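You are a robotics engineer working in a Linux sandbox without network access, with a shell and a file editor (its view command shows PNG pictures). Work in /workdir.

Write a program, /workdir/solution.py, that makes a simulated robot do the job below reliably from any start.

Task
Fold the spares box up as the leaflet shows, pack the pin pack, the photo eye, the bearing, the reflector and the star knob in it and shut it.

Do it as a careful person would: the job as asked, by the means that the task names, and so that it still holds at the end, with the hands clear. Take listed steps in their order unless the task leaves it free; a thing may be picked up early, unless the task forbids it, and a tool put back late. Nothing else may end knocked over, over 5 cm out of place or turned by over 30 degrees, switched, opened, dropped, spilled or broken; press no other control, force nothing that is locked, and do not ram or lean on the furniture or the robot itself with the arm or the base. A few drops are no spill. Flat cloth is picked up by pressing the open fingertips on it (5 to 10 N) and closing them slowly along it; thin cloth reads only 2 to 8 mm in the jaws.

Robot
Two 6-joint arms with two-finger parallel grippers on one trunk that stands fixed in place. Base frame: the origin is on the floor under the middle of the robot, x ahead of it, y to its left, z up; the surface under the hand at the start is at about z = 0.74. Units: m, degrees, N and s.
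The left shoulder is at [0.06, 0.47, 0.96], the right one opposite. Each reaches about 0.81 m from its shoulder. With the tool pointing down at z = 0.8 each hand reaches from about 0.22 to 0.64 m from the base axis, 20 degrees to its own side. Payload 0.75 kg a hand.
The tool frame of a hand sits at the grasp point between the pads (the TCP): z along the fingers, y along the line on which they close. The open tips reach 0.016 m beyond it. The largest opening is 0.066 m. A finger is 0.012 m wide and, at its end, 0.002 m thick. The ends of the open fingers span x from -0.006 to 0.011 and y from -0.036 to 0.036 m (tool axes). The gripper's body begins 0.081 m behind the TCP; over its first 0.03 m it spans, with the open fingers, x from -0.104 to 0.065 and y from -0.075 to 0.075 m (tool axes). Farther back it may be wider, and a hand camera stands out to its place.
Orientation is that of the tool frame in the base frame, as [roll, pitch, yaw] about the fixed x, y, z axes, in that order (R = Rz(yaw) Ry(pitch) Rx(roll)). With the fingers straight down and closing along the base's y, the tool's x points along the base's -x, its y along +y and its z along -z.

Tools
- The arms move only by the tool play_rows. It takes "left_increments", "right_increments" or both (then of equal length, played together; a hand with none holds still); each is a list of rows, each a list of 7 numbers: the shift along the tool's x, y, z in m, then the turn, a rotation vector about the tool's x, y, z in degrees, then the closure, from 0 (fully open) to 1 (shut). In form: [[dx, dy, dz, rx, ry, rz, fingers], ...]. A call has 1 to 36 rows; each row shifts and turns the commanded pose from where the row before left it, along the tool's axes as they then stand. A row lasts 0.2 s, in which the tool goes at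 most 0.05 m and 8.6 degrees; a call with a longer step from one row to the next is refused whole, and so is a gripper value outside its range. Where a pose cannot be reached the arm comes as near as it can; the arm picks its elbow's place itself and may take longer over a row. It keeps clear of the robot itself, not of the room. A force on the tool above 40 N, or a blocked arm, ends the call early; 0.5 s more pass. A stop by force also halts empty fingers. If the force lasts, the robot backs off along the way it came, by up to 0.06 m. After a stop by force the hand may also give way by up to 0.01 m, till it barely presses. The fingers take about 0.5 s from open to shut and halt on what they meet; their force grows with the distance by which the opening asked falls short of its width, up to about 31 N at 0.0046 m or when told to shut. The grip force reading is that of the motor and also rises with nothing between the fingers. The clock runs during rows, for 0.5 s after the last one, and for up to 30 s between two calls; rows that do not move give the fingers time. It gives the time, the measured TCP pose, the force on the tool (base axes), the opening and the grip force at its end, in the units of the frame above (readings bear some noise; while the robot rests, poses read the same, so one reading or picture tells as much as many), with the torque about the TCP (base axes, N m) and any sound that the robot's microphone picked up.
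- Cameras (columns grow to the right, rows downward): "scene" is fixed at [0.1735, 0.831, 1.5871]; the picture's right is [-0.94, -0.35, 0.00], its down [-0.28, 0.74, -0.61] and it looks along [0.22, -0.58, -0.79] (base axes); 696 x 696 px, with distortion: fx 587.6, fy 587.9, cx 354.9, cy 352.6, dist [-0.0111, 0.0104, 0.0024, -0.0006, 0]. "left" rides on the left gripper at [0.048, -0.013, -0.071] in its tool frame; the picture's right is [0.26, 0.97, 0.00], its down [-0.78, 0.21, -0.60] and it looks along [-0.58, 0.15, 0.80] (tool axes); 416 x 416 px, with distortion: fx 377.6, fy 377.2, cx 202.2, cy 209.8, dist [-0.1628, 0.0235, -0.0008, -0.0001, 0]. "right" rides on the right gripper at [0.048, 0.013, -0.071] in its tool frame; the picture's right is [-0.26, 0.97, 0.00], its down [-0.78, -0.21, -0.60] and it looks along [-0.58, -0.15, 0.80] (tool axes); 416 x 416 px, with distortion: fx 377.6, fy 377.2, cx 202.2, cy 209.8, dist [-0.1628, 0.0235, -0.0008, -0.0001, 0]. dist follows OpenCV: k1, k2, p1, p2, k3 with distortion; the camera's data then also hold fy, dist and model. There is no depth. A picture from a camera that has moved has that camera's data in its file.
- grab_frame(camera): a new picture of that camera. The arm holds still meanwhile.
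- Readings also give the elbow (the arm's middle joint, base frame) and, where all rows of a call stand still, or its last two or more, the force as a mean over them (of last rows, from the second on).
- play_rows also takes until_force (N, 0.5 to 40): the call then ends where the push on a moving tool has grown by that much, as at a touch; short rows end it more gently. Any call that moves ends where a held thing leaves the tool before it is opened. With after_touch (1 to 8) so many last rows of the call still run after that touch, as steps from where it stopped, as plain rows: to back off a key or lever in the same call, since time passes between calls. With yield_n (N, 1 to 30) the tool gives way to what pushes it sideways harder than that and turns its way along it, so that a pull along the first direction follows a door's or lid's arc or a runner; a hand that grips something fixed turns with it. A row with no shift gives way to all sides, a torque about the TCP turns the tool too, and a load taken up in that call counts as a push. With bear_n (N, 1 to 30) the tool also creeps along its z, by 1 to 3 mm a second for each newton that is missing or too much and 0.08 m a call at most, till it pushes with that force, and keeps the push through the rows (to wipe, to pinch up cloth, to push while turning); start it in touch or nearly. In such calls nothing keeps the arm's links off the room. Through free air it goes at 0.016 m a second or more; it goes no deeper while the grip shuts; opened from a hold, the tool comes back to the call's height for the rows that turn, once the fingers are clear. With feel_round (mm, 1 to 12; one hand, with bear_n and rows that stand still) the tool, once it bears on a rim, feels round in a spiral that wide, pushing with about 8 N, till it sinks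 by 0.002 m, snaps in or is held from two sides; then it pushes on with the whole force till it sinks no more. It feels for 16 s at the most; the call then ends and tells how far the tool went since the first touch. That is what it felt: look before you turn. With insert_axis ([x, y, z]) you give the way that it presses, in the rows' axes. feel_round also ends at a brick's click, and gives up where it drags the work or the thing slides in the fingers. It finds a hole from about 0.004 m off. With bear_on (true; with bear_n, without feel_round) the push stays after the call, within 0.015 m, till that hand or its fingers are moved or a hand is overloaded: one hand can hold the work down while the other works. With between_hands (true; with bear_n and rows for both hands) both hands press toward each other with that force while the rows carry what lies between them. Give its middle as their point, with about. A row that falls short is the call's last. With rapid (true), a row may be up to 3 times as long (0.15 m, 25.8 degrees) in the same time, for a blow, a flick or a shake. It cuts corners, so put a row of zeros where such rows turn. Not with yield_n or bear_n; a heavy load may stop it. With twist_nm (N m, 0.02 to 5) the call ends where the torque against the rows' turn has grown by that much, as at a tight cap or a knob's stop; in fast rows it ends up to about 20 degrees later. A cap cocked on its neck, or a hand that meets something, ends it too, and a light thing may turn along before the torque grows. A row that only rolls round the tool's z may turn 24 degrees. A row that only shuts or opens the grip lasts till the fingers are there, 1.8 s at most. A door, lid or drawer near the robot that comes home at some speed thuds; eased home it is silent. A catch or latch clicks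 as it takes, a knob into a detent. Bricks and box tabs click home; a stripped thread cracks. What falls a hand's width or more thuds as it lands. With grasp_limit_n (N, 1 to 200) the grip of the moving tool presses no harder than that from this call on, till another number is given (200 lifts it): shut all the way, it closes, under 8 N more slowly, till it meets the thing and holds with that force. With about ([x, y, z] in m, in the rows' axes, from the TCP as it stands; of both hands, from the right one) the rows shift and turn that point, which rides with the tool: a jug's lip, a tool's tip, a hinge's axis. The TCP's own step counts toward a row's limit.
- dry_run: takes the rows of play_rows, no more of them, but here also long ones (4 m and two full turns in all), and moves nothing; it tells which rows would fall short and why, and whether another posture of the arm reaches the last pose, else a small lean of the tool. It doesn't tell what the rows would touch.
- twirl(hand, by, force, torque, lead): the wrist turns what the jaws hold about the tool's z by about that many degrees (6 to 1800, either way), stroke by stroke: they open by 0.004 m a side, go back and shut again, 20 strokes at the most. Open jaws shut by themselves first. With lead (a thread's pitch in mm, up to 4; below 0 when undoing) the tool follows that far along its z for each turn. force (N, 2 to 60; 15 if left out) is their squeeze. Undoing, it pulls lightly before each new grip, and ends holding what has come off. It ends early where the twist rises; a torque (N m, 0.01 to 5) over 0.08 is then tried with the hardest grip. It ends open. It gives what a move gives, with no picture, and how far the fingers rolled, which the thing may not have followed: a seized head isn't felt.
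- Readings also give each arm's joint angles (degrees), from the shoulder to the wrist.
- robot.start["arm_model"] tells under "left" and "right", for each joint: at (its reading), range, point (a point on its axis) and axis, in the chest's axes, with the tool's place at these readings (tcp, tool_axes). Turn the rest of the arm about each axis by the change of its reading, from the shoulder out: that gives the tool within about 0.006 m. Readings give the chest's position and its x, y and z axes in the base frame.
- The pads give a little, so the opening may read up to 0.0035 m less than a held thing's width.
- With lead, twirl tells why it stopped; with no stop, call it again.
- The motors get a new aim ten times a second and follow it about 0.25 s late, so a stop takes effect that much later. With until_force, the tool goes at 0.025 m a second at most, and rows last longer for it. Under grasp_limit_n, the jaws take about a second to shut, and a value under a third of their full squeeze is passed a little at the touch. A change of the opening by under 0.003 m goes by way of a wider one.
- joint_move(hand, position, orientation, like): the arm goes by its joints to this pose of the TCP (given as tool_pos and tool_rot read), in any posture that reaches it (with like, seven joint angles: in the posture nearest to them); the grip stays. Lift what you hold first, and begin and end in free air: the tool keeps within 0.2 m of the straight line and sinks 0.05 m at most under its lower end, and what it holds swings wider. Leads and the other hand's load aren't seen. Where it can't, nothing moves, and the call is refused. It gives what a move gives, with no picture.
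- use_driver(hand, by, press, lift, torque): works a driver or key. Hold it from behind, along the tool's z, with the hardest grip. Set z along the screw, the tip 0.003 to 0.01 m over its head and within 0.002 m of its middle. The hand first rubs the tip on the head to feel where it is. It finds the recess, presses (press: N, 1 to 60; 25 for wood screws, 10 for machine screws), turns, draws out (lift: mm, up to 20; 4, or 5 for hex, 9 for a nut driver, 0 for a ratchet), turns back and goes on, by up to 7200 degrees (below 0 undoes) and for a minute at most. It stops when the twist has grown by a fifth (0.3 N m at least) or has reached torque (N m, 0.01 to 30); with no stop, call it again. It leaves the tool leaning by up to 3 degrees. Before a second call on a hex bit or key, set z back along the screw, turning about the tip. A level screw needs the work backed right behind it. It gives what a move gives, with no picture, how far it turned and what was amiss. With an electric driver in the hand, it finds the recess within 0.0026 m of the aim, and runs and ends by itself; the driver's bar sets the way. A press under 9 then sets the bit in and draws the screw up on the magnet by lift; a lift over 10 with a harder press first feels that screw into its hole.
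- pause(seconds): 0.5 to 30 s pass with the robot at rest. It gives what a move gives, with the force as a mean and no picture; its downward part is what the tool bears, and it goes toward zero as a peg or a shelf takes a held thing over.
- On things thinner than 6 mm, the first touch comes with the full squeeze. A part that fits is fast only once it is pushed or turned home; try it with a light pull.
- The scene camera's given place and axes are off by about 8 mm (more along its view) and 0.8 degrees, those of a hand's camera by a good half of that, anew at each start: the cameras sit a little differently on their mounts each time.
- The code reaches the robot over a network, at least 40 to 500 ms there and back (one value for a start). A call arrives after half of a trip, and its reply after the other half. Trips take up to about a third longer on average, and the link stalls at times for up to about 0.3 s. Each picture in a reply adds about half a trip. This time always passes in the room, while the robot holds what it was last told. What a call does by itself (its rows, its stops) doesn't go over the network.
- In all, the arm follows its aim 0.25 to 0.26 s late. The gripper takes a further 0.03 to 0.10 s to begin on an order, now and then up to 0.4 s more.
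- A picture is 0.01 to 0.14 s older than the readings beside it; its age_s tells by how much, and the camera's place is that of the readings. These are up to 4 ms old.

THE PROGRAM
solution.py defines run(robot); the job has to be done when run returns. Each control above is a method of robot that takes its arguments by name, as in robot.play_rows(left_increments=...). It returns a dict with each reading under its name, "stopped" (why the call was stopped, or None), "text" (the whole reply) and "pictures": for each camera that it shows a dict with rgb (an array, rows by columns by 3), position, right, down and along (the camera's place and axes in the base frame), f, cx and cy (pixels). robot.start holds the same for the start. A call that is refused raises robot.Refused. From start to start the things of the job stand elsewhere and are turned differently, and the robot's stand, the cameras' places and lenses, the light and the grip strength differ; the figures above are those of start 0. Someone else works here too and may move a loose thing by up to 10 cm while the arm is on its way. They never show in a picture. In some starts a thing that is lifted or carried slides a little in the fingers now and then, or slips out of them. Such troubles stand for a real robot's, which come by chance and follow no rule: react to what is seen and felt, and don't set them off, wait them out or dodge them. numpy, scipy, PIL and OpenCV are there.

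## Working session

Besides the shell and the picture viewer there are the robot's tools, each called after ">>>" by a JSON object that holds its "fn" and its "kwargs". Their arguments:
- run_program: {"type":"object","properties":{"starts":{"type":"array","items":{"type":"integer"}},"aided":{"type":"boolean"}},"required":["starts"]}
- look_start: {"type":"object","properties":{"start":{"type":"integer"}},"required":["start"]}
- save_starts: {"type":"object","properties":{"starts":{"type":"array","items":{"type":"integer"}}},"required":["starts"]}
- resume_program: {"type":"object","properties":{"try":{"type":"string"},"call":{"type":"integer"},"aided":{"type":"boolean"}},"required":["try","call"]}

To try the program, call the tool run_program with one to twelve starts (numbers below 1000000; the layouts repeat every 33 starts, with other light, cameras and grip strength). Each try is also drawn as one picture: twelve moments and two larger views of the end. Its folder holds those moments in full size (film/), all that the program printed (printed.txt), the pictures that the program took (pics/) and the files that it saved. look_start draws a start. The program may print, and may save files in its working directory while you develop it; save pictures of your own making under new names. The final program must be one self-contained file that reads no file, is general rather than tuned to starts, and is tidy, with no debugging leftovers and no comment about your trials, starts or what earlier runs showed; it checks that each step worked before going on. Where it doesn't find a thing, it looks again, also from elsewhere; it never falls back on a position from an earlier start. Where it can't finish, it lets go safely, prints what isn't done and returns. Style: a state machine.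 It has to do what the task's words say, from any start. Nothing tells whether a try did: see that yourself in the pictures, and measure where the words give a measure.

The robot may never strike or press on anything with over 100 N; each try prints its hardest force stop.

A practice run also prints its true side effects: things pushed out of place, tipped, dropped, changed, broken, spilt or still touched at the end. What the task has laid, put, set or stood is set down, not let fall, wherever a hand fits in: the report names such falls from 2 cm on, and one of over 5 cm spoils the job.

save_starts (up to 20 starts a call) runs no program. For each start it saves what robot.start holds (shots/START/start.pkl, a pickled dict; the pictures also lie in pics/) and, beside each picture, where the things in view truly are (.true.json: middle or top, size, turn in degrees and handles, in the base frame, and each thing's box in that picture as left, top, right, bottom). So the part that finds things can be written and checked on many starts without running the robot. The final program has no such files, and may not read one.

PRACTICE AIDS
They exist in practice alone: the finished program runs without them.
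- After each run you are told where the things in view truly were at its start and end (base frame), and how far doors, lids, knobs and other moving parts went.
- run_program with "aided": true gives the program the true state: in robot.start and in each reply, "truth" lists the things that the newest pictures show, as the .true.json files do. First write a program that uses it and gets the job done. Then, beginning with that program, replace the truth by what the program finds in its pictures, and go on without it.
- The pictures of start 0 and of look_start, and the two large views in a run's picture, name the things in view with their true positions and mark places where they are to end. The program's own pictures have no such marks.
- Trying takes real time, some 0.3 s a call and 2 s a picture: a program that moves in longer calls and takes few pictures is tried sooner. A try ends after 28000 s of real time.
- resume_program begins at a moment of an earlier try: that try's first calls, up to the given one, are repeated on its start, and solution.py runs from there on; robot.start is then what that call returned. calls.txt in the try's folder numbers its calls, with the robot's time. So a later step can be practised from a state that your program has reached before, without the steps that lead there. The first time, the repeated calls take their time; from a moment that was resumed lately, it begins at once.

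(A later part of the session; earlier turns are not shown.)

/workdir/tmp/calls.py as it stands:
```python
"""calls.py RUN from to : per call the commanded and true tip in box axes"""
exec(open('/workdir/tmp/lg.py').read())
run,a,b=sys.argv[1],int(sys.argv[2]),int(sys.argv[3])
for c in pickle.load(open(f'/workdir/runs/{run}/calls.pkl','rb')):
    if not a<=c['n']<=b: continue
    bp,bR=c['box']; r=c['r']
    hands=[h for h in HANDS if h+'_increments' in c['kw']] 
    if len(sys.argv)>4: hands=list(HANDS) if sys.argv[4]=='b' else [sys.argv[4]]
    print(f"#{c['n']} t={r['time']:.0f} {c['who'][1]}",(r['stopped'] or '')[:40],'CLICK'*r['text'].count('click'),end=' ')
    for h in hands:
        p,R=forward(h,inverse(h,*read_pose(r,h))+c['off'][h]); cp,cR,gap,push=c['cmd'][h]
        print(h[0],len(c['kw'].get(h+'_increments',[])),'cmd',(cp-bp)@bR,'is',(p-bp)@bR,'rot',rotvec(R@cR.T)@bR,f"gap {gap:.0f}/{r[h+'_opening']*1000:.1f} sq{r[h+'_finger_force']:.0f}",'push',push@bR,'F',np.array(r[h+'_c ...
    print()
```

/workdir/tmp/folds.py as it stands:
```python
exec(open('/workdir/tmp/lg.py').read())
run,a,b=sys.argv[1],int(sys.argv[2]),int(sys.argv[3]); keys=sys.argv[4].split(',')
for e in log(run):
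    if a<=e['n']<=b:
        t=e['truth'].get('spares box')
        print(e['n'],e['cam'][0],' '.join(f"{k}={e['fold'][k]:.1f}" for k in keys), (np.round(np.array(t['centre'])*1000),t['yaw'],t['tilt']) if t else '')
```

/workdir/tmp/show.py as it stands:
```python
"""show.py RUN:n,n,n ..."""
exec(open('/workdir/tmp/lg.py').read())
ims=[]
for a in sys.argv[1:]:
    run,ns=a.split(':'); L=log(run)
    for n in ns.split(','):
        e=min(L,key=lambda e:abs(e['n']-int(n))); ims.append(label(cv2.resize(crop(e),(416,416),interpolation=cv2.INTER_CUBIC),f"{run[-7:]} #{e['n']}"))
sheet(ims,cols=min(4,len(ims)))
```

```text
#260 folding in the front ears: stopped in row 13 (right hand): the force on the tool passed its limit at 40 N (the
#287 folding in the front ears: the box is not as it was
#303 folding in the front ears: stopped in row 16 (right hand): the force on the tool passed its limit at 40 N (the
#327 folding in the front ears: stopped in row 15 (right hand): the force on the tool passed its limit at 40 N (the
#351 folding in the front ears: stopped in row 15 (right hand): the force on the tool passed its limit at 40 N (the
#375 folding in the front ears: stopped in row 16 (right hand): the force on the tool passed its limit at 40 N (the
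#382 Not done: folding in the front ears, lifting the front wall, rolling the front wall in, creasing the wings and
END #382 t=766 real 1300s cpu 59s fold_front_ears {'survey': 1, 'calibrate': 2, 'make_room': 1, 'fold_sides': 12, 'fold_front_ears': 21}

start 16: the program ran to its end; ended at 996 s after 452 calls; force stops 5, the hardest at 40 N; side effects: none; picture: runs/063_start16/film.png
truly, at the start (base frame, m): spares box middle [0.387, 0.267, 0.741], turned 26.0 degrees; pin pack middle [0.595, -0.081, 0.751], turned 114.0 degrees; spares box inside top [0.386, 0.269, 0.743], turned 26.0 degrees; photo eye middle [0.297, -0.046, 0.75], turned -89.0 degrees; bearing middle [0.48, -0.213, 0.748], turned 0.0 degrees; reflector middle [0.396, -0.014, 0.748], turned 115.0 degrees; star knob middle [0.483, -0.11, 0.752], turned 65.0 degrees; spares box left front ear middle [0.334, 0.126, 0.741], turned to -0.0 degrees (shut 90.0, open 0.0); spares box left side middle [0.288, 0.22, 0.741], turned to 0.0 degrees (shut 90.0, open 0.0); spares box front wall middle [0.431, 0.175, 0.741], turned to -0.0 degrees (shut 90.0, open 0.0); spares box wall top middle [0.442, 0.152, 0.741], turned to -0.0 degrees (shut 90.0, open 0.0); spares box inner wall middle [0.453, 0.129, 0.741], turned to 0.0 degrees (shut 90.0, open 0.0); spares box left back ear middle [0.245, 0.311, 0.741], turned to 0.0 degrees (shut 90.0, open 0.0); spares box back wall middle [0.343, 0.359, 0.741], turned to -0.0 degrees (shut 90.0, open 0.0); spares box right front ear middle [0.53, 0.22, 0.741], turned to -0.0 degrees (shut 90.0, open 0.0); spares box right side middle [0.485, 0.314, 0.741], turned to 0.0 degrees (shut 90.0, open 0.0)
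truly, at the end (base frame, m): spares box middle [0.393, 0.015, 0.741], turned 0.0 degrees; pin pack middle [0.518, -0.299, 0.751], turned 21.0 degrees; spares box inside top [0.393, 0.017, 0.743], turned 0.0 degrees; photo eye middle [0.328, -0.244, 0.75], turned -139.0 degrees; bearing middle [0.48, -0.213, 0.748], turned 0.0 degrees; reflector middle [0.41, -0.274, 0.748], turned 30.0 degrees; star knob middle [0.538, -0.172, 0.752], turned 63.0 degrees; spares box left front ear middle [0.332, -0.073, 0.765], turned to 63.4 degrees (shut 90.0, open 0.0); spares box inner wall middle [0.394, -0.138, 0.742], turned to 1.2 degrees (shut 90.0, open 0.0); spares box left lid wing middle [0.293, 0.216, 0.742], turned to 0.1 degrees (shut 90.0, open 0.0); spares box left back ear middle [0.295, 0.114, 0.763], turned to -23.7 degrees (shut 90.0, open 0.0); spares box wall top middle [0.394, -0.112, 0.742], turned to 0.3 degrees (shut 90.0, open 0.0); spares box front wall middle [0.394, -0.086, 0.742], turned to 0.0 degrees (shut 90.0, open 0.0); spares box left side middle [0.306, 0.015, 0.764], turned to 87.3 degrees (shut 90.0, open 0.0); spares box right front ear middle [0.457, -0.072, 0.767], turned to 65.2 degrees (shut 90.0, open 0.0); spares box lid middle [0.392, 0.214, 0.741], turned to -0.0 degrees (shut 90.0, open 0.0)
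truly, parts that move: spares box left front ear turns from 90 (shut) to 0 (open) degrees: -0 at the start, -49.5 to 88.5 on the way, 63.4 at the end; spares box left side turns from 90 (shut) to 0 (open) degrees: 0 at the start, 0 to 151.9 on the way, 87.3 at the end; spares box front wall turns from 90 (shut) to 0 (open) degrees: -0 at the start, -8 to 0.9 on the way, 0 at the end; spares box wall top turns from 90 (shut) to 0 (open) degrees: -0 at the start, -0.1 to 4.7 on the way, 0.3 at the end; spares box inner wall turns from 90 (shut) to 0 (open) degrees: 0 at the start, -0.1 to 2.4 on the way, 1.2 at the end; spares box left back ear turns from 90 (shut) to 0 (open) degrees: 0 at the start, -49.5 to 0.7 on the way, -23.7 at the end; spares box back wall turns from 90 (shut) to 0 (open) degrees: -0 at the start, -0.8 to 1.9 on the way, 0 at the end; spares box right front ear turns from 90 (shut) to 0 (open) degrees: -0 at the start, -38.5 to 90.6 on the way, 65.2 at the end
variant 142
#290 folding in the front ears: stopped in row 15 (right hand): the force on the tool passed its limit at 40 N (the
#333 folding in the front ears: stopped in row 12 (right hand): the force on the tool passed its limit at 40 N (the
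#364 folding in the front ears: stopped in row 12 (right hand): the force on the tool passed its limit at 40 N (the
#388 folding in the front ears: stopped in row 15 (right hand): the force on the tool passed its limit at 40 N (the
#412 folding in the front ears: stopped in row 15 (right hand): the force on the tool passed its limit at 40 N (the
#446 Not done: folding in the front ears, lifting the front wall, rolling the front wall in, creasing the wings and
END #452 t=996 real 1522s cpu 64s fold_front_ears {'survey': 1, 'calibrate': 2, 'make_room': 1, 'fold_sides': 18, 'fold_front_ears': 21}

start 18: the program ran to its end; ended at 802 s after 384 calls; force stops 4, the hardest at 40 N; side effects: none; picture: runs/063_start18/film.png
truly, at the start (base frame, m): spares box middle [0.406, 0.321, 0.741], turned 34.0 degrees; pin pack middle [0.412, 0.048, 0.751], turned 10.0 degrees; spares box inside top [0.405, 0.322, 0.743], turned 34.0 degrees; photo eye middle [0.53, 0.126, 0.75], turned 33.0 degrees; bearing middle [0.596, -0.059, 0.748], turned 99.0 degrees; reflector middle [0.405, -0.03, 0.748], turned 4.0 degrees; star knob middle [0.29, 0.07, 0.752], turned 62.0 degrees; spares box left side middle [0.315, 0.261, 0.741], turned to 0.0 degrees (shut 90.0, open 0.0); spares box front wall middle [0.462, 0.236, 0.741], turned to -0.0 degrees (shut 90.0, open 0.0); spares box left front ear middle [0.372, 0.174, 0.741], turned to -0.0 degrees (shut 90.0, open 0.0); spares box back wall middle [0.349, 0.406, 0.741], turned to -0.0 degrees (shut 90.0, open 0.0); spares box wall top middle [0.476, 0.215, 0.741], turned to -0.0 degrees (shut 90.0, open 0.0); spares box left back ear middle [0.259, 0.345, 0.741], turned to 0.0 degrees (shut 90.0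, open 0.0); spares box inner wall middle [0.49, 0.193, 0.741], turned to 0.0 degrees (shut 90.0, open 0.0); spares box right side middle [0.497, 0.381, 0.741], turned to 0.0 degrees (shut 90.0, open 0.0); spares box right front ear middle [0.554, 0.294, 0.741], turned to -0.0 degrees (shut 90.0, open 0.0)
truly, at the end (base frame, m): spares box middle [0.412, 0.025, 0.742], turned 5.0 degrees; pin pack middle [0.472, -0.213, 0.751], turned 32.0 degrees; spares box inside top [0.411, 0.026, 0.743], turned 5.0 degrees; photo eye middle [0.547, 0.444, 0.75], turned -3.0 degrees; bearing middle [0.497, -0.282, 0.748], turned 72.0 degrees; reflector middle [0.342, -0.23, 0.748], turned 41.0 degrees; star knob middle [0.386, -0.299, 0.752], turned -7.0 degrees; spares box left front ear middle [0.336, -0.086, 0.764], turned to 3.6 degrees (shut 90.0, open 0.0); spares box left lid wing middle [0.296, 0.217, 0.742], turned to 0.1 degrees (shut 90.0, open 0.0); spares box left back ear middle [0.305, 0.114, 0.764], turned to -29.9 degrees (shut 90.0, open 0.0); spares box inner wall middle [0.424, -0.128, 0.742], turned to 1.2 degrees (shut 90.0, open 0.0); spares box wall top middle [0.422, -0.103, 0.742], turned to 0.2 degrees (shut 90.0, open 0.0); spares box left side middle [0.326, 0.017, 0.764], turned to 91.5 degrees (shut 90.0, open 0.0); spares box front wall middle [0.42, -0.077, 0.742], turned to 0.0 degrees (shut 90.0, open 0.0); spares box lid middle [0.395, 0.222, 0.742], turned to 0.0 degrees (shut 90.0, open 0.0); spares box lid flap middle [0.387, 0.314, 0.741], turned to 0.0 degrees (shut 90.0, open 0.0)
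truly, parts that move: spares box left side turns from 90 (shut) to 0 (open) degrees: 0 at the start, 0 to 154.9 on the way, 91.5 at the end; spares box front wall turns from 90 (shut) to 0 (open) degrees: -0 at the start, -7.9 to 0.5 on the way, 0 at the end; spares box left front ear turns from 90 (shut) to 0 (open) degrees: -0 at the start, -59.6 to 28 on the way, 3.6 at the end; spares box back wall turns from 90 (shut) to 0 (open) degrees: -0 at the start, -0.9 to 1.9 on the way, -0 at the end; spares box wall top turns from 90 (shut) to 0 (open) degrees: -0 at the start, -0.1 to 3.7 on the way, 0.2 at the end; spares box left back ear turns from 90 (shut) to 0 (open) degrees: 0 at the start, -59.6 to 0.1 on the way, -29.9 at the end; spares box inner wall turns from 90 (shut) to 0 (open) degrees: 0 at the start, 0 to 2.5 on the way, 1.2 at the end; spares box right side turns from 90 (shut) to 0 (open) degrees: 0 at the start, 0 to 155.2 on the way, 82 at the end
variant 142
#219 folding in the front ears: stopped in row 12 (right hand): the force on the tool passed its limit at 40 N (the
#226 folding in the front ears: there is no way to move the bearing
#231 folding in the front ears: the fingers came down on the bearing
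#264 folding in the front ears: stopped in row 15 (right hand): the force on the tool passed its limit at 40 N (the
#288 folding in the front ears: stopped in row 14 (right hand): the force on the tool passed its limit at 40 N (the
#315 folding in the front ears: the box is not as it was
#331 folding in the front ears: stopped in row 16 (right hand): the force on the tool passed its limit at 40 N (the
#358 folding in the front ears: the box is not as it was
#377 folding in the front ears: the box is not as it was
#384 Not done: folding in the front ears, lifting the front wall, rolling the front wall in, creasing the wings and
END #384 t=801 real 1353s cpu 56s fold_front_ears {'survey': 1, 'calibrate': 2, 'make_room': 1, 'fold_sides': 12, 'fold_front_ears': 21}
```

```bash
cd /workdir; sed -n 92,108p dev/prim.py; grep -n "ear(" dev/e*.py | head -8 | cut -c1-200; python tmp/calls.py 063_start3 183 187 right | cut -c1-170;  python tmp/calls.py 063_start2 338 372 right | grep sweep | cut -c1-170
```

```text
def ear(g,h,end,s,rho=36,z=20,last=168):
    a=g.arm[h]; mark='+' if s>0 else '-'; name=f"{'back' if end>0 else 'front'} ear{mark}"
    def pose(e,side,pitch,up=0):
        R,t=g.belief.box.but({'side'+mark:side,name:e}).frames()[name]
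        tz=-s*X; tx=end*s*Y
        return t+R@vec(s*(86.5+z+up),end*(76+rho),0),R@np.c_[tx,np.cross(tz,tx),tz]@rot(pitch*Y)
    es=np.linspace(g.robot.fold[name],last,22); side=88
    pitch=max(range(-20,21,5),key=lambda k:min(12,min(room(h,*pose(e,side,k,u)) for e in es for u in (0,)))-abs(k)/10)
    now=lambda up: pose(g.robot.fold[name],g.robot.fold['side'+mark],pitch,up)
    g.travel(h,*now(45),30); look(g,h)
    g.move(**{h:[to(*now(30)),to(*now(0))]},stride=10,free=True); g.move(**{h:[to(gap=0),to(),to()]},grasp_limit_n=200)
    path=[to(*pose(e,side,pitch)) for e in es]
    g.move(**{h:path[:11]},turn=8); tell(g,name+f' half pitch {pitch}',h,[h])
    g.move(**{h:path[11:]},turn=8); tell(g,name+' full',h,[h])
    g.move(**{h:[to(*pose(e,side,pitch)) for e in np.linspace(last,92,10)]+[to(gap=24),to(),to(),to(*pose(92,side,pitch,45))]},turn=8,stride=12,free=True); tell(g,'released',h)
HB=[((-12,12),(-30,30),(-97,-40)),((-8,10),(-20,20),(-40,0)),((-25,25),(-75,75),(-135,-97)),((-104,-25),(-27,27),(-150,-100)),((25,65),(-32,32),(-110,-73)),((-35,35),(-35,35),(-230,-135))]
HP=np.concatenate([np.stack(np.meshgrid(*[np.linspace(a,b,int((b-a)/15)+2) for a,b in box]),-1).reshape(-1,3) for box in HB])
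dev/e20.py:3:    ear(g,'right',-1,1); ear(g,'right',-1,-1); rest(g,'right'); tell(g,'ears'); check(g,'ears')
dev/e24.py:7:    ear(g,'right',-1,1); ear(g,'right',-1,-1); rest(g,'right'); let_go(g,'left'); look(g,'left')
dev/e25.py:3:    ear(g,'right',-1,1); ear(g,'right',-1,-1); rest(g,'right'); let_go(g,'left'); look(g,'left')
dev/e27.py:3:    ear(g,'left',1,1,rho=32); ear(g,'left',1,-1,rho=32); check(g,'ears')
dev/e28.py:3:    for s in (1,-1): push_ear(g,'left',1,s,tool(0,25,-90))
#183 t=364 hold   r 0 cmd [-195.6 -256.5  222.9] is [-195.2 -254.3  226.1] rot [ 0.5 -0.3  0.2] gap 66/66.0 sq0 push [0. 0. 0.] F [ 1.6  0.6 -0.3] T [ 0. -0.  1.] | 
#184 t=368 travel   r 13 cmd [-115.5 -104.3   79. ] is [-115.4 -106.3   82.2] rot [-0. -0.  0.] gap 66/66.0 sq0 push [0. 0. 0.] F [-0.1  1.8  3.1] T [-1.  0. -0.] | 
#186 t=371 sweep   r 9 cmd [-126.9  -98.3   24. ] is [-126.6  -97.    21. ] rot [-0.1  0.3 -0.3] gap 0/0.0 sq26 push [0. 0. 0.] F [ 0.2 -0.2  3.7] T [-1.  1.  0.] | 
#187 t=374 sweep stopped in row 16 (right hand): the forc  r 22 cmd [-73.2 -79.4  24. ] is [-75.2 -83.9  20.4] rot [-1.4  1.9 -0.7] gap 44/41.4 sq0 push [0. 0. 0.] F [ 2.
#354 t=696 sweep   r 9 cmd [-107.8 -115.5   24. ] is [-107.2 -113.5   24.9] rot [-0.  -0.   0.4] gap 0/0.0 sq26 push [0. 0. 0.] F [1.8 1.6 2.7] T [-1.  0.  0.] | 
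#355 t=701 sweep   r 21 cmd [-73.2 -79.4  24. ] is [-73.8 -80.1  22.7] rot [-0.1  0.4 -0.5] gap 44/43.5 sq0 push [0. 0. 0.] F [ 5.5  7.4 -4.8] T [-1.  0. -0.] | 
#356 t=703 sweep   r 10 cmd [ -50.3 -148.    92.3] is [ -51.2 -149.4   92.6] rot [ 0.1  0.2 -0.4] gap 66/65.5 sq0 push [0. 0. 0.] F [-5.9 -7.6  0. ] T [1. 0. 0.] | 
#361 t=710 sweep   r 9 cmd [ -83.2 -112.5   24. ] is [ -82.  -112.8   24.9] rot [-0.1 -0.3 -0.4] gap 24/23.7 sq0 push [0. 0. 0.] F [1.7 2.  3.3] T [-1.  1.  0.] | 
#362 t=715 sweep   r 20 cmd [-73.2 -79.4  24. ] is [-74.2 -79.6  22.9] rot [0.1 0.2 0.1] gap 44/43.7 sq0 push [0. 0. 0.] F [ 4.5  5.7 -4.5] T [-0. -0. -0.] | 
#363 t=718 sweep   r 10 cmd [ -50.3 -148.    92.3] is [ -51.8 -150.1   90.3] rot [0.  0.6 0. ] gap 66/65.7 sq0 push [0. 0. 0.] F [-5.8 -8.5  1.5] T [ 1. -0. -1.] | 
#368 t=725 sweep   r 9 cmd [126.  -99.8  24. ] is [123.8 -99.8  23.5] rot [-0.1  0.  -0.2] gap 0/0.0 sq26 push [0. 0. 0.] F [-3.1 -2.3  3.9] T [-1.  1.  0.] | 
#369 t=730 sweep   r 21 cmd [ 73.2 -79.4  24. ] is [ 74.2 -77.   25.5] rot [ 0.4 -0.4  0.4] gap 44/44.0 sq0 push [0. 0. 0.] F [10.8  8.6 -4.5] T [-1.  1. -0.] | 
#370 t=732 sweep   r 10 cmd [  49.6 -147.9   92.4] is [  49.2 -146.    91.7] rot [0.4 0.1 0.3] gap 66/65.9 sq0 push [0. 0. 0.] F [ 3.4  3.5 -4.3] T [ 1.  0. -1.] | 
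```

```bash
cd /workdir; for s in 2 4 6; do echo == $s; awk '/roll_front/{f=1} f' runs/063_start$s/log.txt | grep -v "look [lr] \|MSG\|spot\|stow\|take" | cut -c1-130 | sed 's/err\[[^]]*\] *-*[0-9.]* *//' | head -$([ $s = 6 ] && echo 75 || echo 14); done
```

```text
== 2
#391 t=769 [1221s cpu 45] roll_front
  #395 look l+s 446/35 
 #397 roll
  #413 look r+s 592/98 front=1(5) top=82(11) inner=98(13) ->front=1 ->top=82 ->inner=98
  ASSIST top 82->11
  ASSIST inner 98->13
 #413 roll
  #429 look r+s 594/91 top=80(12) inner=100(14) ->front=3 ->top=80 ->inner=100
  ASSIST top 80->12
  ASSIST inner 100->14
#429 SKIP roll_front
 #430 work wing- 0 along0 pitch0 at [396.7  13.8] 0
  #448 look l+s 464/41 wing-=6(1) ->wing-=6
#448 t=884 [1396s cpu 52] crease_lid
== 4
#302 t=590 [1012s cpu 38] roll_front
  #306 look l+s 506/24 
 #308 roll
  #324 look r+s 568/119 top=82(10) inner=97(15) side-=86(81) ->front=0 ->top=82 ->inner=97
  ASSIST top 82->10
  ASSIST inner 97->15
 #324 roll
  #340 look r+s 609/108 top=80(10) inner=98(15) ->front=1 ->top=80 ->inner=98
  ASSIST top 80->10
  ASSIST inner 98->15
#340 SKIP roll_front
 #341 work wing- 0 along0 pitch0 at [381.5  10.3] -1
  #361 look l+s 440/56 ->wing-=4
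#361 t=706 [1173s cpu 45] crease_lid
== 6
#355 t=774 [1293s cpu 51] roll_front
  #359 look l+s 588/44 
 #361 roll
  #377 look r+s 507/154 top=82(10) inner=98(17) ->front=-0 ->top=82 ->inner=98
  ASSIST top 82->10
  ASSIST inner 98->17
 #377 roll
  #393 look r+s 533/128 top=79(11) inner=100(17) ->front=1 ->top=79 ->inner=100
  ASSIST top 79->11
  ASSIST inner 100->17
#393 SKIP roll_front
 #394 work wing- -0 along0 pitch0 at [393.5  20.6] 1
  #414 look l+s 630/65 ->wing-=-1
#414 t=905 [1486s cpu 60] crease_lid
 #414 work wing- -1 along0 pitch0 at [394.7  19.7] 2
  #429 look l+s 619/67 ->wing-=2
 #429 work wing- 2 along0 pitch0 at [395.4  20. ] 2
  #440 look l+s 626/58 ->wing-=9
 #440 work wing- 9 along0 pitch0 at [398.6  19.2] 2
  #450 look l+s 591/58 ->wing-=45
 #450 work wing- 45 along0 pitch0 at [399.6  19.1] 2
  #459 look l+s 603/77 ->wing-=70
 #459 work wing- 70 along0 pitch0 at [400.4  18.9] 2
  #470 look l+s 678/80 ->wing-=91
 #470 work wing- 91 along0 pitch0 at [400.5  18.5] 2
  #481 look l+s 695/89 ->wing-=96
 #481 work wing+ -0 along0 pitch0 at [402.5  17.8] 2
  #499 look l+s 780/71 ->wing+=5
 #499 work wing+ 5 along0 pitch0 at [399.5  17.8] 3
  #510 look l+s 783/84 ->wing+=38
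 #510 work wing+ 38 along0 pitch0 at [385.9  14. ] 7
  #519 look l+s 789/69 ->wing+=72
 #519 work wing+ 72 along0 pitch0 at [380.7  15.2] 8
  #530 look l+s 761/60 ->wing+=89
 #530 work wing+ 89 along0 pitch0 at [373.5  16.4] 8
  #541 look l+s 770/80 ->wing+=95
 #541 work flap 0 along0 pitch0 at [368.8  17.1] 8
  #558 look l+s 726/48 ->flap=9
 #558 work flap 9 along0 pitch0 at [368.   16.5] 9
  #568 look l+s 719/49 ->flap=38
#568 t=1165 [1846s cpu 69] fold_back_ears
 #568 carry from [368.   16.8] 9 to [388.  15.]
  #576 look l+s 625/58 
  #580 look r+s 520/33 
 #582 sweep left back ear- 176
  #591 look l+s 495/97 ->back ear-=99
 #591 sweep left back ear+ 176
  #600 look l+s 540/111 back ear+=97(101) ->back ear+=97
#600 t=1242 [1948s cpu 75] raise_back
 #600 lift_lid
  #607 look l+s 507/52 flap=38(44) back ear+=97(101) ->back=9 ->lid=1
 #607 push_up
  #615 look s+r 354/107 back=40(44) lid=11(5) back ear+=97(101) ->back=40 ->lid=11
#616 t=1291 [2028s cpu 77] pack
  #625 look r+s 301/101 lid=11(5) back ear+=97(101) 
  #641 look r+s 276/116 lid=9(5) back ear+=97(101) 
  #657 look r+s 452/148 
  #673 look r+s 332/133 
  #689 look r+s 278/122 
  #696 poor fit 77/59
#696 t=1430 [2228s cpu 91] shut
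 #696 lean_lid
  #699 look r+s 496/167 
   insist left [-2.1 -1.1  3.8] [ 3.8 -2.2 -6.3]
 #704 tuck
  #707 look r+s 158/89 lid=33(29) back ear+=100(133) back ear-=101(132) ->back=98 ->lid=33
  ASSIST back ear+ 100->133
  ASSIST back ear- 101->132
   insist right [-2.9 -2.5 -6.2] [ 0.8  0.3 -5.9]
   insist right [-10.3  -0.1 -13.7] [ 1.3  4.9 -7.4]
  #722 look r+s 197/58 back=91(85) lid=58(64) flap=36(-1) side+=81(90) back ear+=133(101) side-=112(88) back ea
  ASSIST flap 36->-1
  ASSIST back ear+ 133->101
  ASSIST side- 112->88
  ASSIST back ear- 132->100
```

```bash
cd /workdir; python tmp/calls.py 063_start6 362 374 right | cut -c1-150; python tmp/show.py 063_start6:363,376,704,707,721,722 063_start2:660,679 
```

```text
#362 t=796 travel   r 19 cmd [  -0.  -183.    63.3] is [   5.  -186.6   63.4] rot [-0.2 -0.2 -0.1] gap 66/66.0 sq0 push [0. 0. 0.] F [ 0.3 -0.5  2.2] 
#364 t=798 roll   r 8 cmd [   0.  -183.     3.3] is [   0.8 -180.5    5.6] rot [ 0.4 -0.2  0.1] gap 0/0.0 sq20 push [0. 0. 0.] F [-5.9 -1.7  3.8] T [-
#365 t=804 roll   r 23 cmd [ -0.  -81.7  78.5] is [ -2.  -82.6  74.4] rot [-0.5  0.2 -0.1] gap 0/0.0 sq20 push [0. 0. 0.] F [-6.3 -7.7  1. ] T [ 1. -1
#366 t=807 roll   r 15 cmd [ -0. -79.  44.] is [-12.2 -87.5  23.5] rot [-2.1  2.   0.4] gap 31/31.2 sq0 push [ -0.   2. -12.] F [-6.9 -8.   2.2] T [ 1
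#367 t=808 roll   r 2 cmd [  0.  -74.5  39.6] is [ -8.4 -87.   20.2] rot [-2.3  1.9 -0.1] gap 27/27.0 sq0 push [ -0.  -0. -11.] F [-6.4 -8.2  2.3] T [
#368 t=810 roll   r 5 cmd [ -0. -67.  25.] is [ -4.2 -73.7  13.1] rot [-0.9  1.1 -0.1] gap 40/39.6 sq0 push [ 0.  0. -5.] F [ -8.  -10.7   2.9] T [ 1.
#369 t=812 roll   r 5 cmd [  0.  -66.5   7. ] is [ -0.6 -68.3   3.1] rot [-0.1  0.3 -0.1] gap 33/32.4 sq0 push [0. 0. 0.] F [1.4 1.  3.1] T [-0.  1.  
#370 t=814 roll   r 5 cmd [  0.  -71.5   6. ] is [ -1.3 -71.7   1.2] rot [-0.3  0.1 -0. ] gap 0/0.0 sq22 push [0. 0. 0.] F [ 8.9 10.9 -4.4] T [-0.  1.
#371 t=815 roll   r 4 cmd [ -0. -74.   6.] is [  1.3 -69.2   9.7] rot [ 0.6 -0.7 -0. ] gap 0/0.0 sq22 push [ 0. -0.  6.] F [ 7.1  8.9 -4.2] T [-0.  1.
#372 t=817 roll   r 6 cmd [ -0. -74.   6.] is [ -3.1 -75.    0.9] rot [-0.5  0.2  0.1] gap 0/0.0 sq22 push [ -0.   0. -10.] F [ 4.7  5.9 12.2] T [-1. 
#373 t=819 roll   r 5 cmd [ -0. -74.   6.] is [ -3.1 -74.9   0.8] rot [-0.4  0.2 -0. ] gap 0/0.0 sq22 push [ -0.   0. -20.] F [ 0.7  1.8 18.5] T [-1. 
#374 t=820 roll   r 4 cmd [ -0. -74.   6.] is [ -3.1 -75.    0.7] rot [-0.5  0.2 -0. ] gap 0/0.0 sq22 push [ -0.   0. -27.] F [-3.6 -5.2 25.2] T [ 1. 
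```

View /workdir/tmp/m.png

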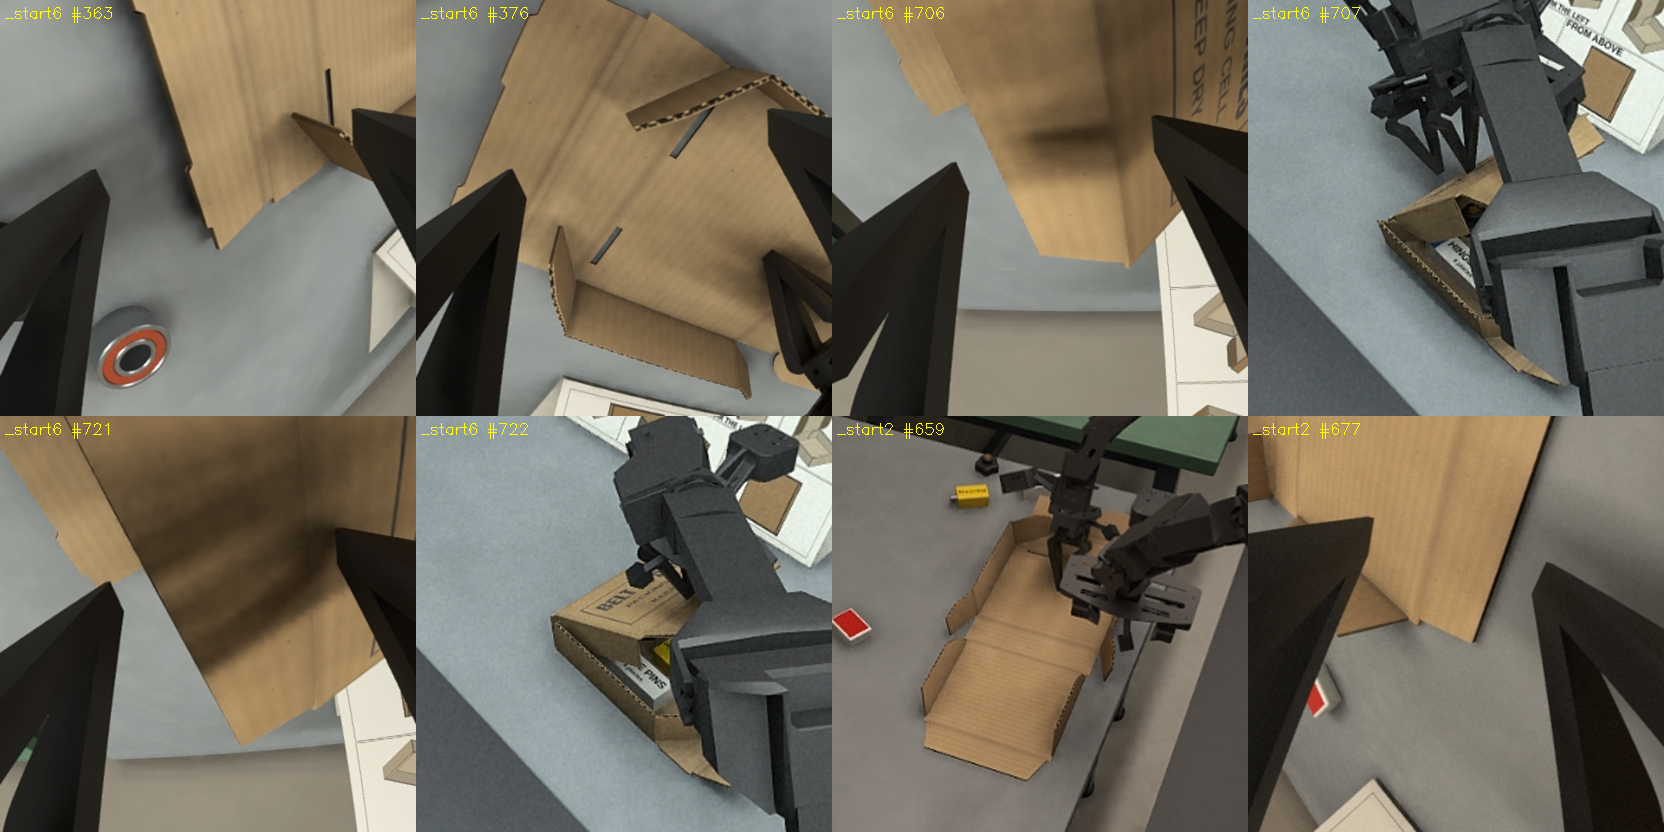

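```bash
cd /workdir; f(){ awk -v a=$2 -v b=$3 '{if(match($0,/#[0-9]+/)){n=substr($0,RSTART+1,RLENGTH-1)+0} if(n>=a&&n<=b)print}' runs/063_start$1/log.txt | sed 's/err\[[^]]*\] *-*[0-9.]* *//' | cut -c1-${4:-120}; }; for s in 2 4; do echo == $s; f $s 330 651 | grep "work [wf]\|>wing\|>flap\|ASSIST [wf]" | grep -v "work" | sed 's/ look l+s//' | tr '\n' ';' | tr -s ' '; echo; done; f 4 526 537 330 | grep -v look; echo == 8; f 8 215 236 | tail -8; echo == 11; f 11 195 212 | tail -7
```

```text
== 2
 #448 464/41 wing-=6(1) ->wing-=6; #458 452/55 wing-=16(1) ->wing-=16; #468 453/43 wing-=14(2) ->wing-=14; #478 468/43 wing-=15(1) ->wing-=15; #488 448/48 wing-=15(2) ->wing-=15; #499 458/42 wing-=15(2) ->wing-=15; #509 447/45 wing-=14(1) ->wing-=14; #519 458/44 wing-=15(2) ->wing-=15; #529 464/46 wing-=15(1) ->wing-=15; #539 446/41 wing-=15(1) ->wing-=15; #549 457/45 wing-=15(2) ->wing-=15; #559 457/34 wing-=16(4) ->wing-=16; #569 423/52 ->wing-=36; #578 382/38 ->wing-=73; #589 469/44 ->wing-=87; #600 479/47 ->wing-=90; #611 477/47 ->wing-=95; #630 363/41 front ear+=59(55) ->wing+=6; #641 403/51 ->wing+=37; #650 361/38 front ear+=60(55) ->wing+=71;
== 4
 #361 440/56 ->wing-=4; #372 452/45 ->wing-=7; #382 412/85 ->wing-=36; #391 432/70 ->wing-=69; #402 515/70 ->wing-=91; #413 506/71 ->wing-=92; #424 503/91 side-=77(81) ->wing-=94; #441 470/44 ->wing+=10; #452 461/60 ->wing+=36; #461 438/54 ->wing+=71; #472 404/41 ->wing+=91; #481 459/50 ->wing+=91; #490 469/51 ->wing+=91; #501 402/37 wing+=94(97) ->wing+=94; #517 285/12 wing+=94(97) ->flap=9; #527 228/11 flap=48(52) ->flap=48; ASSIST front ear- 7->56; ASSIST front ear- 8->56;
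#527 t=960 [1561s cpu 56] fold_back_ears
 #533 sweep left back ear- 176
  #535 poor fit 99/128
   MSG#537 left hand out of reach, approached as far as the arm can: row 7 (row 7: the arm would meet the robot's body; short by 0.008 m and 
#537 folding in the back ears: a pose was out of reach
#537 t=981 [1589s cpu 58] recover
== 8
  #216 look l 183/37 
  #222 look l+s 480/78 
  #225 look l+s 558/47 
 #227 sweep right front ear- 142
  #229 look r 251/52 
  #234 poor fit 197/536
#234 folding in the front ears: the box is not as it was
#234 t=466 [791s cpu 18] recover
== 11
  #199 look l+s 570/64 back ear-=-14(-17) 
  #202 look l+s 640/69 
 #204 sweep right front ear- 142
  #206 look r 247/38 
  #211 poor fit 126/392
#211 folding in the front ears: the box is not as it was
#211 t=449 [745s cpu 20] recover
```

```bash
cd /workdir; python tmp/folds.py 063_start4 600 761 "flap,lid,back" | awk '{k=$0; sub(/^[^ ]* [^ ]* /,"",k); if(k!=p)print; p=k}' | cut -c1-100 | head -24; grep "flap" runs/063_start4/log.txt | tail -5 | cut -c1-150;  python tmp/folds.py 063_start6 600 740 "flap,lid,back" | awk '{k=$0; sub(/^[^ ]* [^ ]* /,"",k); if(k!=p)print; p=k}' | cut -c1-100 | tail -8; python tmp/calls.py 063_start8 230 232 right | cut -c1-150; python tmp/show.py 063_start8:229,233,234,240 063_start4:731,732,738,739
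```

```text
605 s flap=51.5 lid=0.0 back=0.1 (array([367.,  -5., 742.]), 2.0, 0)
607 r flap=51.5 lid=0.0 back=-0.0 (array([367.,  -5., 742.]), 2.0, 0)
612 l flap=51.5 lid=-0.0 back=0.0 (array([367.,  -6., 741.]), 2.0, 0)
616 l flap=50.7 lid=-0.0 back=10.1 (array([366.,  -6., 741.]), 2.0, 0)
617 s flap=50.7 lid=-0.7 back=10.1 (array([366.,  -6., 741.]), 2.0, 0)
624 s flap=50.7 lid=-0.7 back=44.9 (array([366.,  -6., 741.]), 2.0, 0)
628 r flap=51.0 lid=-0.7 back=44.9 (array([365.,  -7., 741.]), 2.0, 0)
634 r flap=51.0 lid=-0.7 back=44.6 (array([365.,  -7., 741.]), 2.0, 0)
642 r flap=51.0 lid=-0.7 back=44.6 (array([365.,  -6., 741.]), 2.0, 0)
682 r flap=51.0 lid=3.8 back=44.6 (array([365.,  -6., 741.]), 2.0, 0)
706 r flap=51.0 lid=3.8 back=44.5 (array([365.,  -6., 741.]), 2.0, 0)
716 r flap=50.9 lid=19.3 back=108.3 (array([365.,  -9., 742.]), 3.0, 0)
731 r flap=-0.8 lid=52.0 back=96.0 (array([372.,   4., 741.]), 3.0, 0)
734 r flap=-0.4 lid=45.1 back=96.0 (array([372.,   4., 741.]), 3.0, 0)
747 s flap=-0.4 lid=45.9 back=96.0 (array([373.,   4., 741.]), 3.0, 0)
  #590 look s 338/34 err[-1.1  1.7] 0.7 flap=48(52) 
  #605 look s 332/40 err[-0.8  2.3] 0.7 flap=48(52) 
  #717 look r+s 256/35 err[-1.2  1.4] 0.6 back=98(108) lid=33(19) flap=44(51) back ear-=-34(-30) ->back=98 ->lid=33
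  #732 look r+s 315/78 err[-1.6  1.5] 0.0 back=106(96) lid=40(52) flap=45(-1) front ear-=54(44) back ear-=-33(-27) ->lid=40 ->flap=45 ->back=106
  ASSIST flap 45->-1
618 r flap=47.6 lid=5.1 back=44.1 (array([396.,  17., 741.]), -2.0, 0)
624 r flap=47.6 lid=5.1 back=44.0 (array([396.,  17., 741.]), -2.0, 0)
632 r flap=47.6 lid=5.0 back=44.0 (array([396.,  17., 741.]), -2.0, 0)
696 r flap=47.6 lid=5.0 back=43.9 (array([396.,  17., 741.]), -2.0, 0)
706 r flap=47.6 lid=28.9 back=101.2 (array([397.,  11., 741.]), -1.0, 0)
721 r flap=-1.0 lid=64.1 back=84.8 (array([407.,  18., 741.]), 0.0, 0)
722 s flap=-1.0 lid=64.1 back=84.7 (array([407.,  18., 741.]), 0.0, 0)
724 r flap=-1.0 lid=56.7 back=84.7 (array([407.,  18., 741.]), 0.0, 0)
#230 t=458 sweep   r 9 cmd [-125.7 -100.2   24. ] is [-125.6  -99.1   23.2] rot [ 0.  -0.3  0.2] gap 0/0.0 sq26 push [0. 0. 0.] F [0.6 2.2 3.3] T [-0.
#231 t=463 sweep   r 22 cmd [-73.2 -79.4  24. ] is [-85.4 -74.1  21.1] rot [-0.2  0.4  1.6] gap 44/43.0 sq0 push [0. 0. 0.] F [ 0.9  9.  -3.4] T [-1. 
#232 t=466 sweep   r 10 cmd [ -49.9 -146.1   92.1] is [ -50.  -146.4   90.5] rot [ 0.2  0.3 -0.4] gap 66/65.8 sq0 push [0. 0. 0.] F [-5.8 -7.4  1.2] T
```

View /workdir/tmp/m.png

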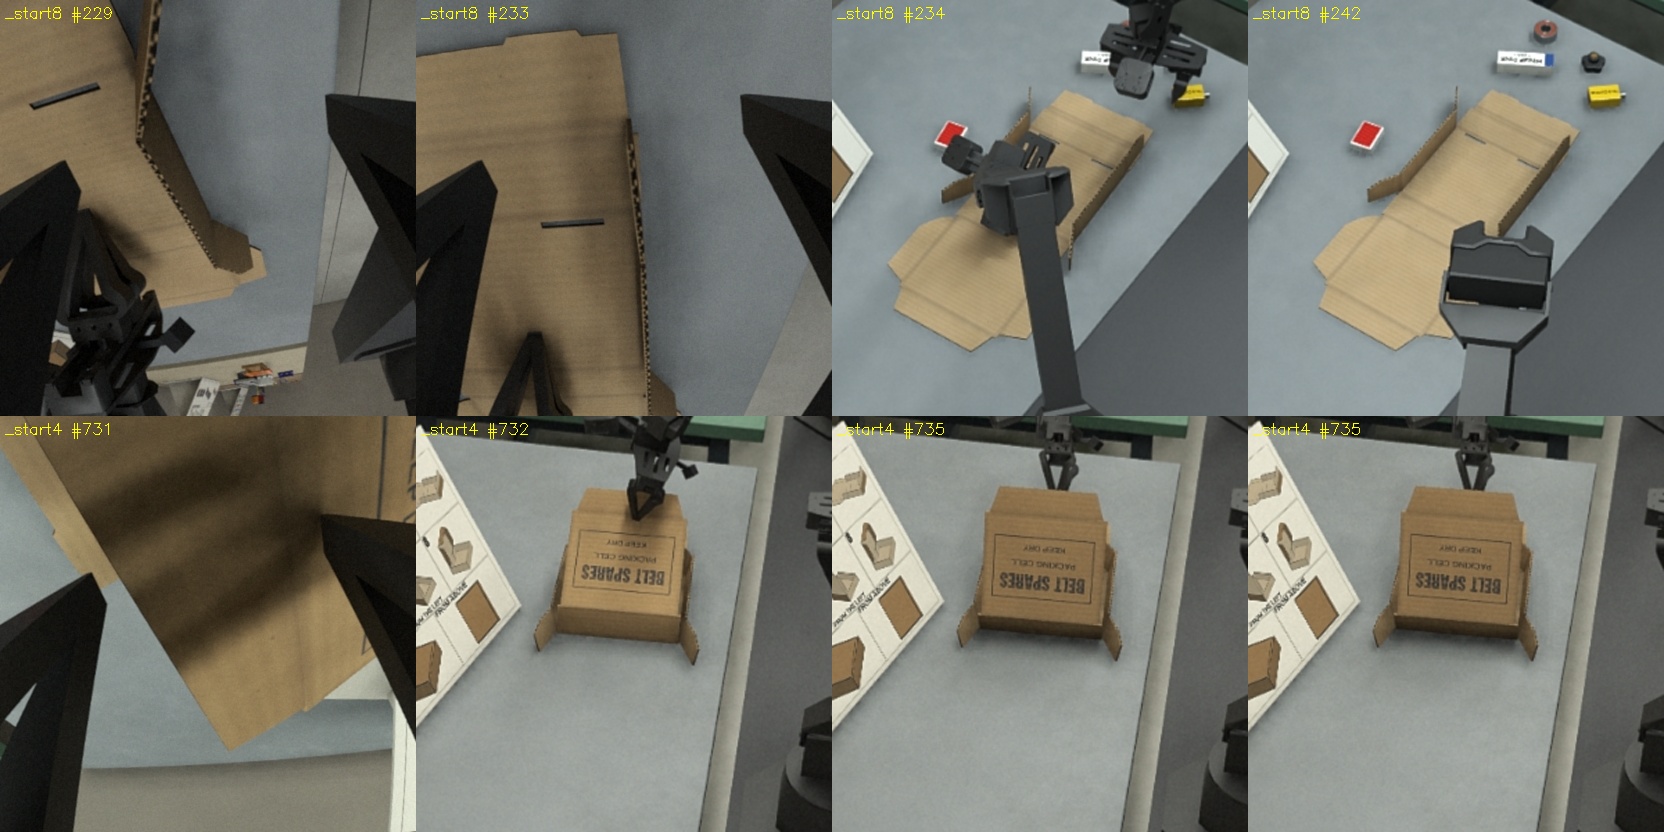

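```bash
cd /workdir; ls; wc -l lib/*.py; cat mk; cat /tmp/ed1.py
```

```text
__pycache__
dev
lib
lib_062
lib_old
mk
pics
runs
shots
solution.py
start0
tmp
   153 lib/a_geo.py
    84 lib/b_box.py
   185 lib/c_see.py
   202 lib/d_est.py
   224 lib/e_arm.py
    59 lib/f_fold.py
   100 lib/g_find.py
   123 lib/h_parts.py
   218 lib/i_bench.py
   233 lib/j_handle.py
   285 lib/k_folder.py
   289 lib/l_job.py
   117 lib/x_dev.py
  2272 total
#!/bin/bash
# mk [-s STOPSTATE] [-r NNN_startS/ck_N] [-e dev/eX.py] | mk final
cd /workdir
if [ "$1" = final ]; then cat lib/[a-w]_*.py > solution.py; python -c "import ast;ast.parse(open('solution.py').read())"; exit; fi
S=None; R=; E=/dev/null
while getopts "s:r:e:" o; do case $o in s) S="'$OPTARG'";; r) R=$OPTARG;; e) E=$OPTARG;; esac; done
cat lib/[a-w]_*.py lib/x_dev.py $E > solution.py; echo "STOP=$S" >> solution.py
if [ -n "$R" ]; then echo "RESUME='$(base64 -w0 runs/$R.pkl)'" >> solution.py; else echo "RESUME=None" >> solution.py; fi
python -c "import ast;ast.parse(open('solution.py').read())"
import re
def sub(path, old, new, count=1):
    s=open(path).read()
    assert s.count(old)>=1, (path, old[:60])
    assert count!=1 or s.count(old)==1, (path, 'many', old[:60])
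    open(path,'w').write(s.replace(old,new))
```

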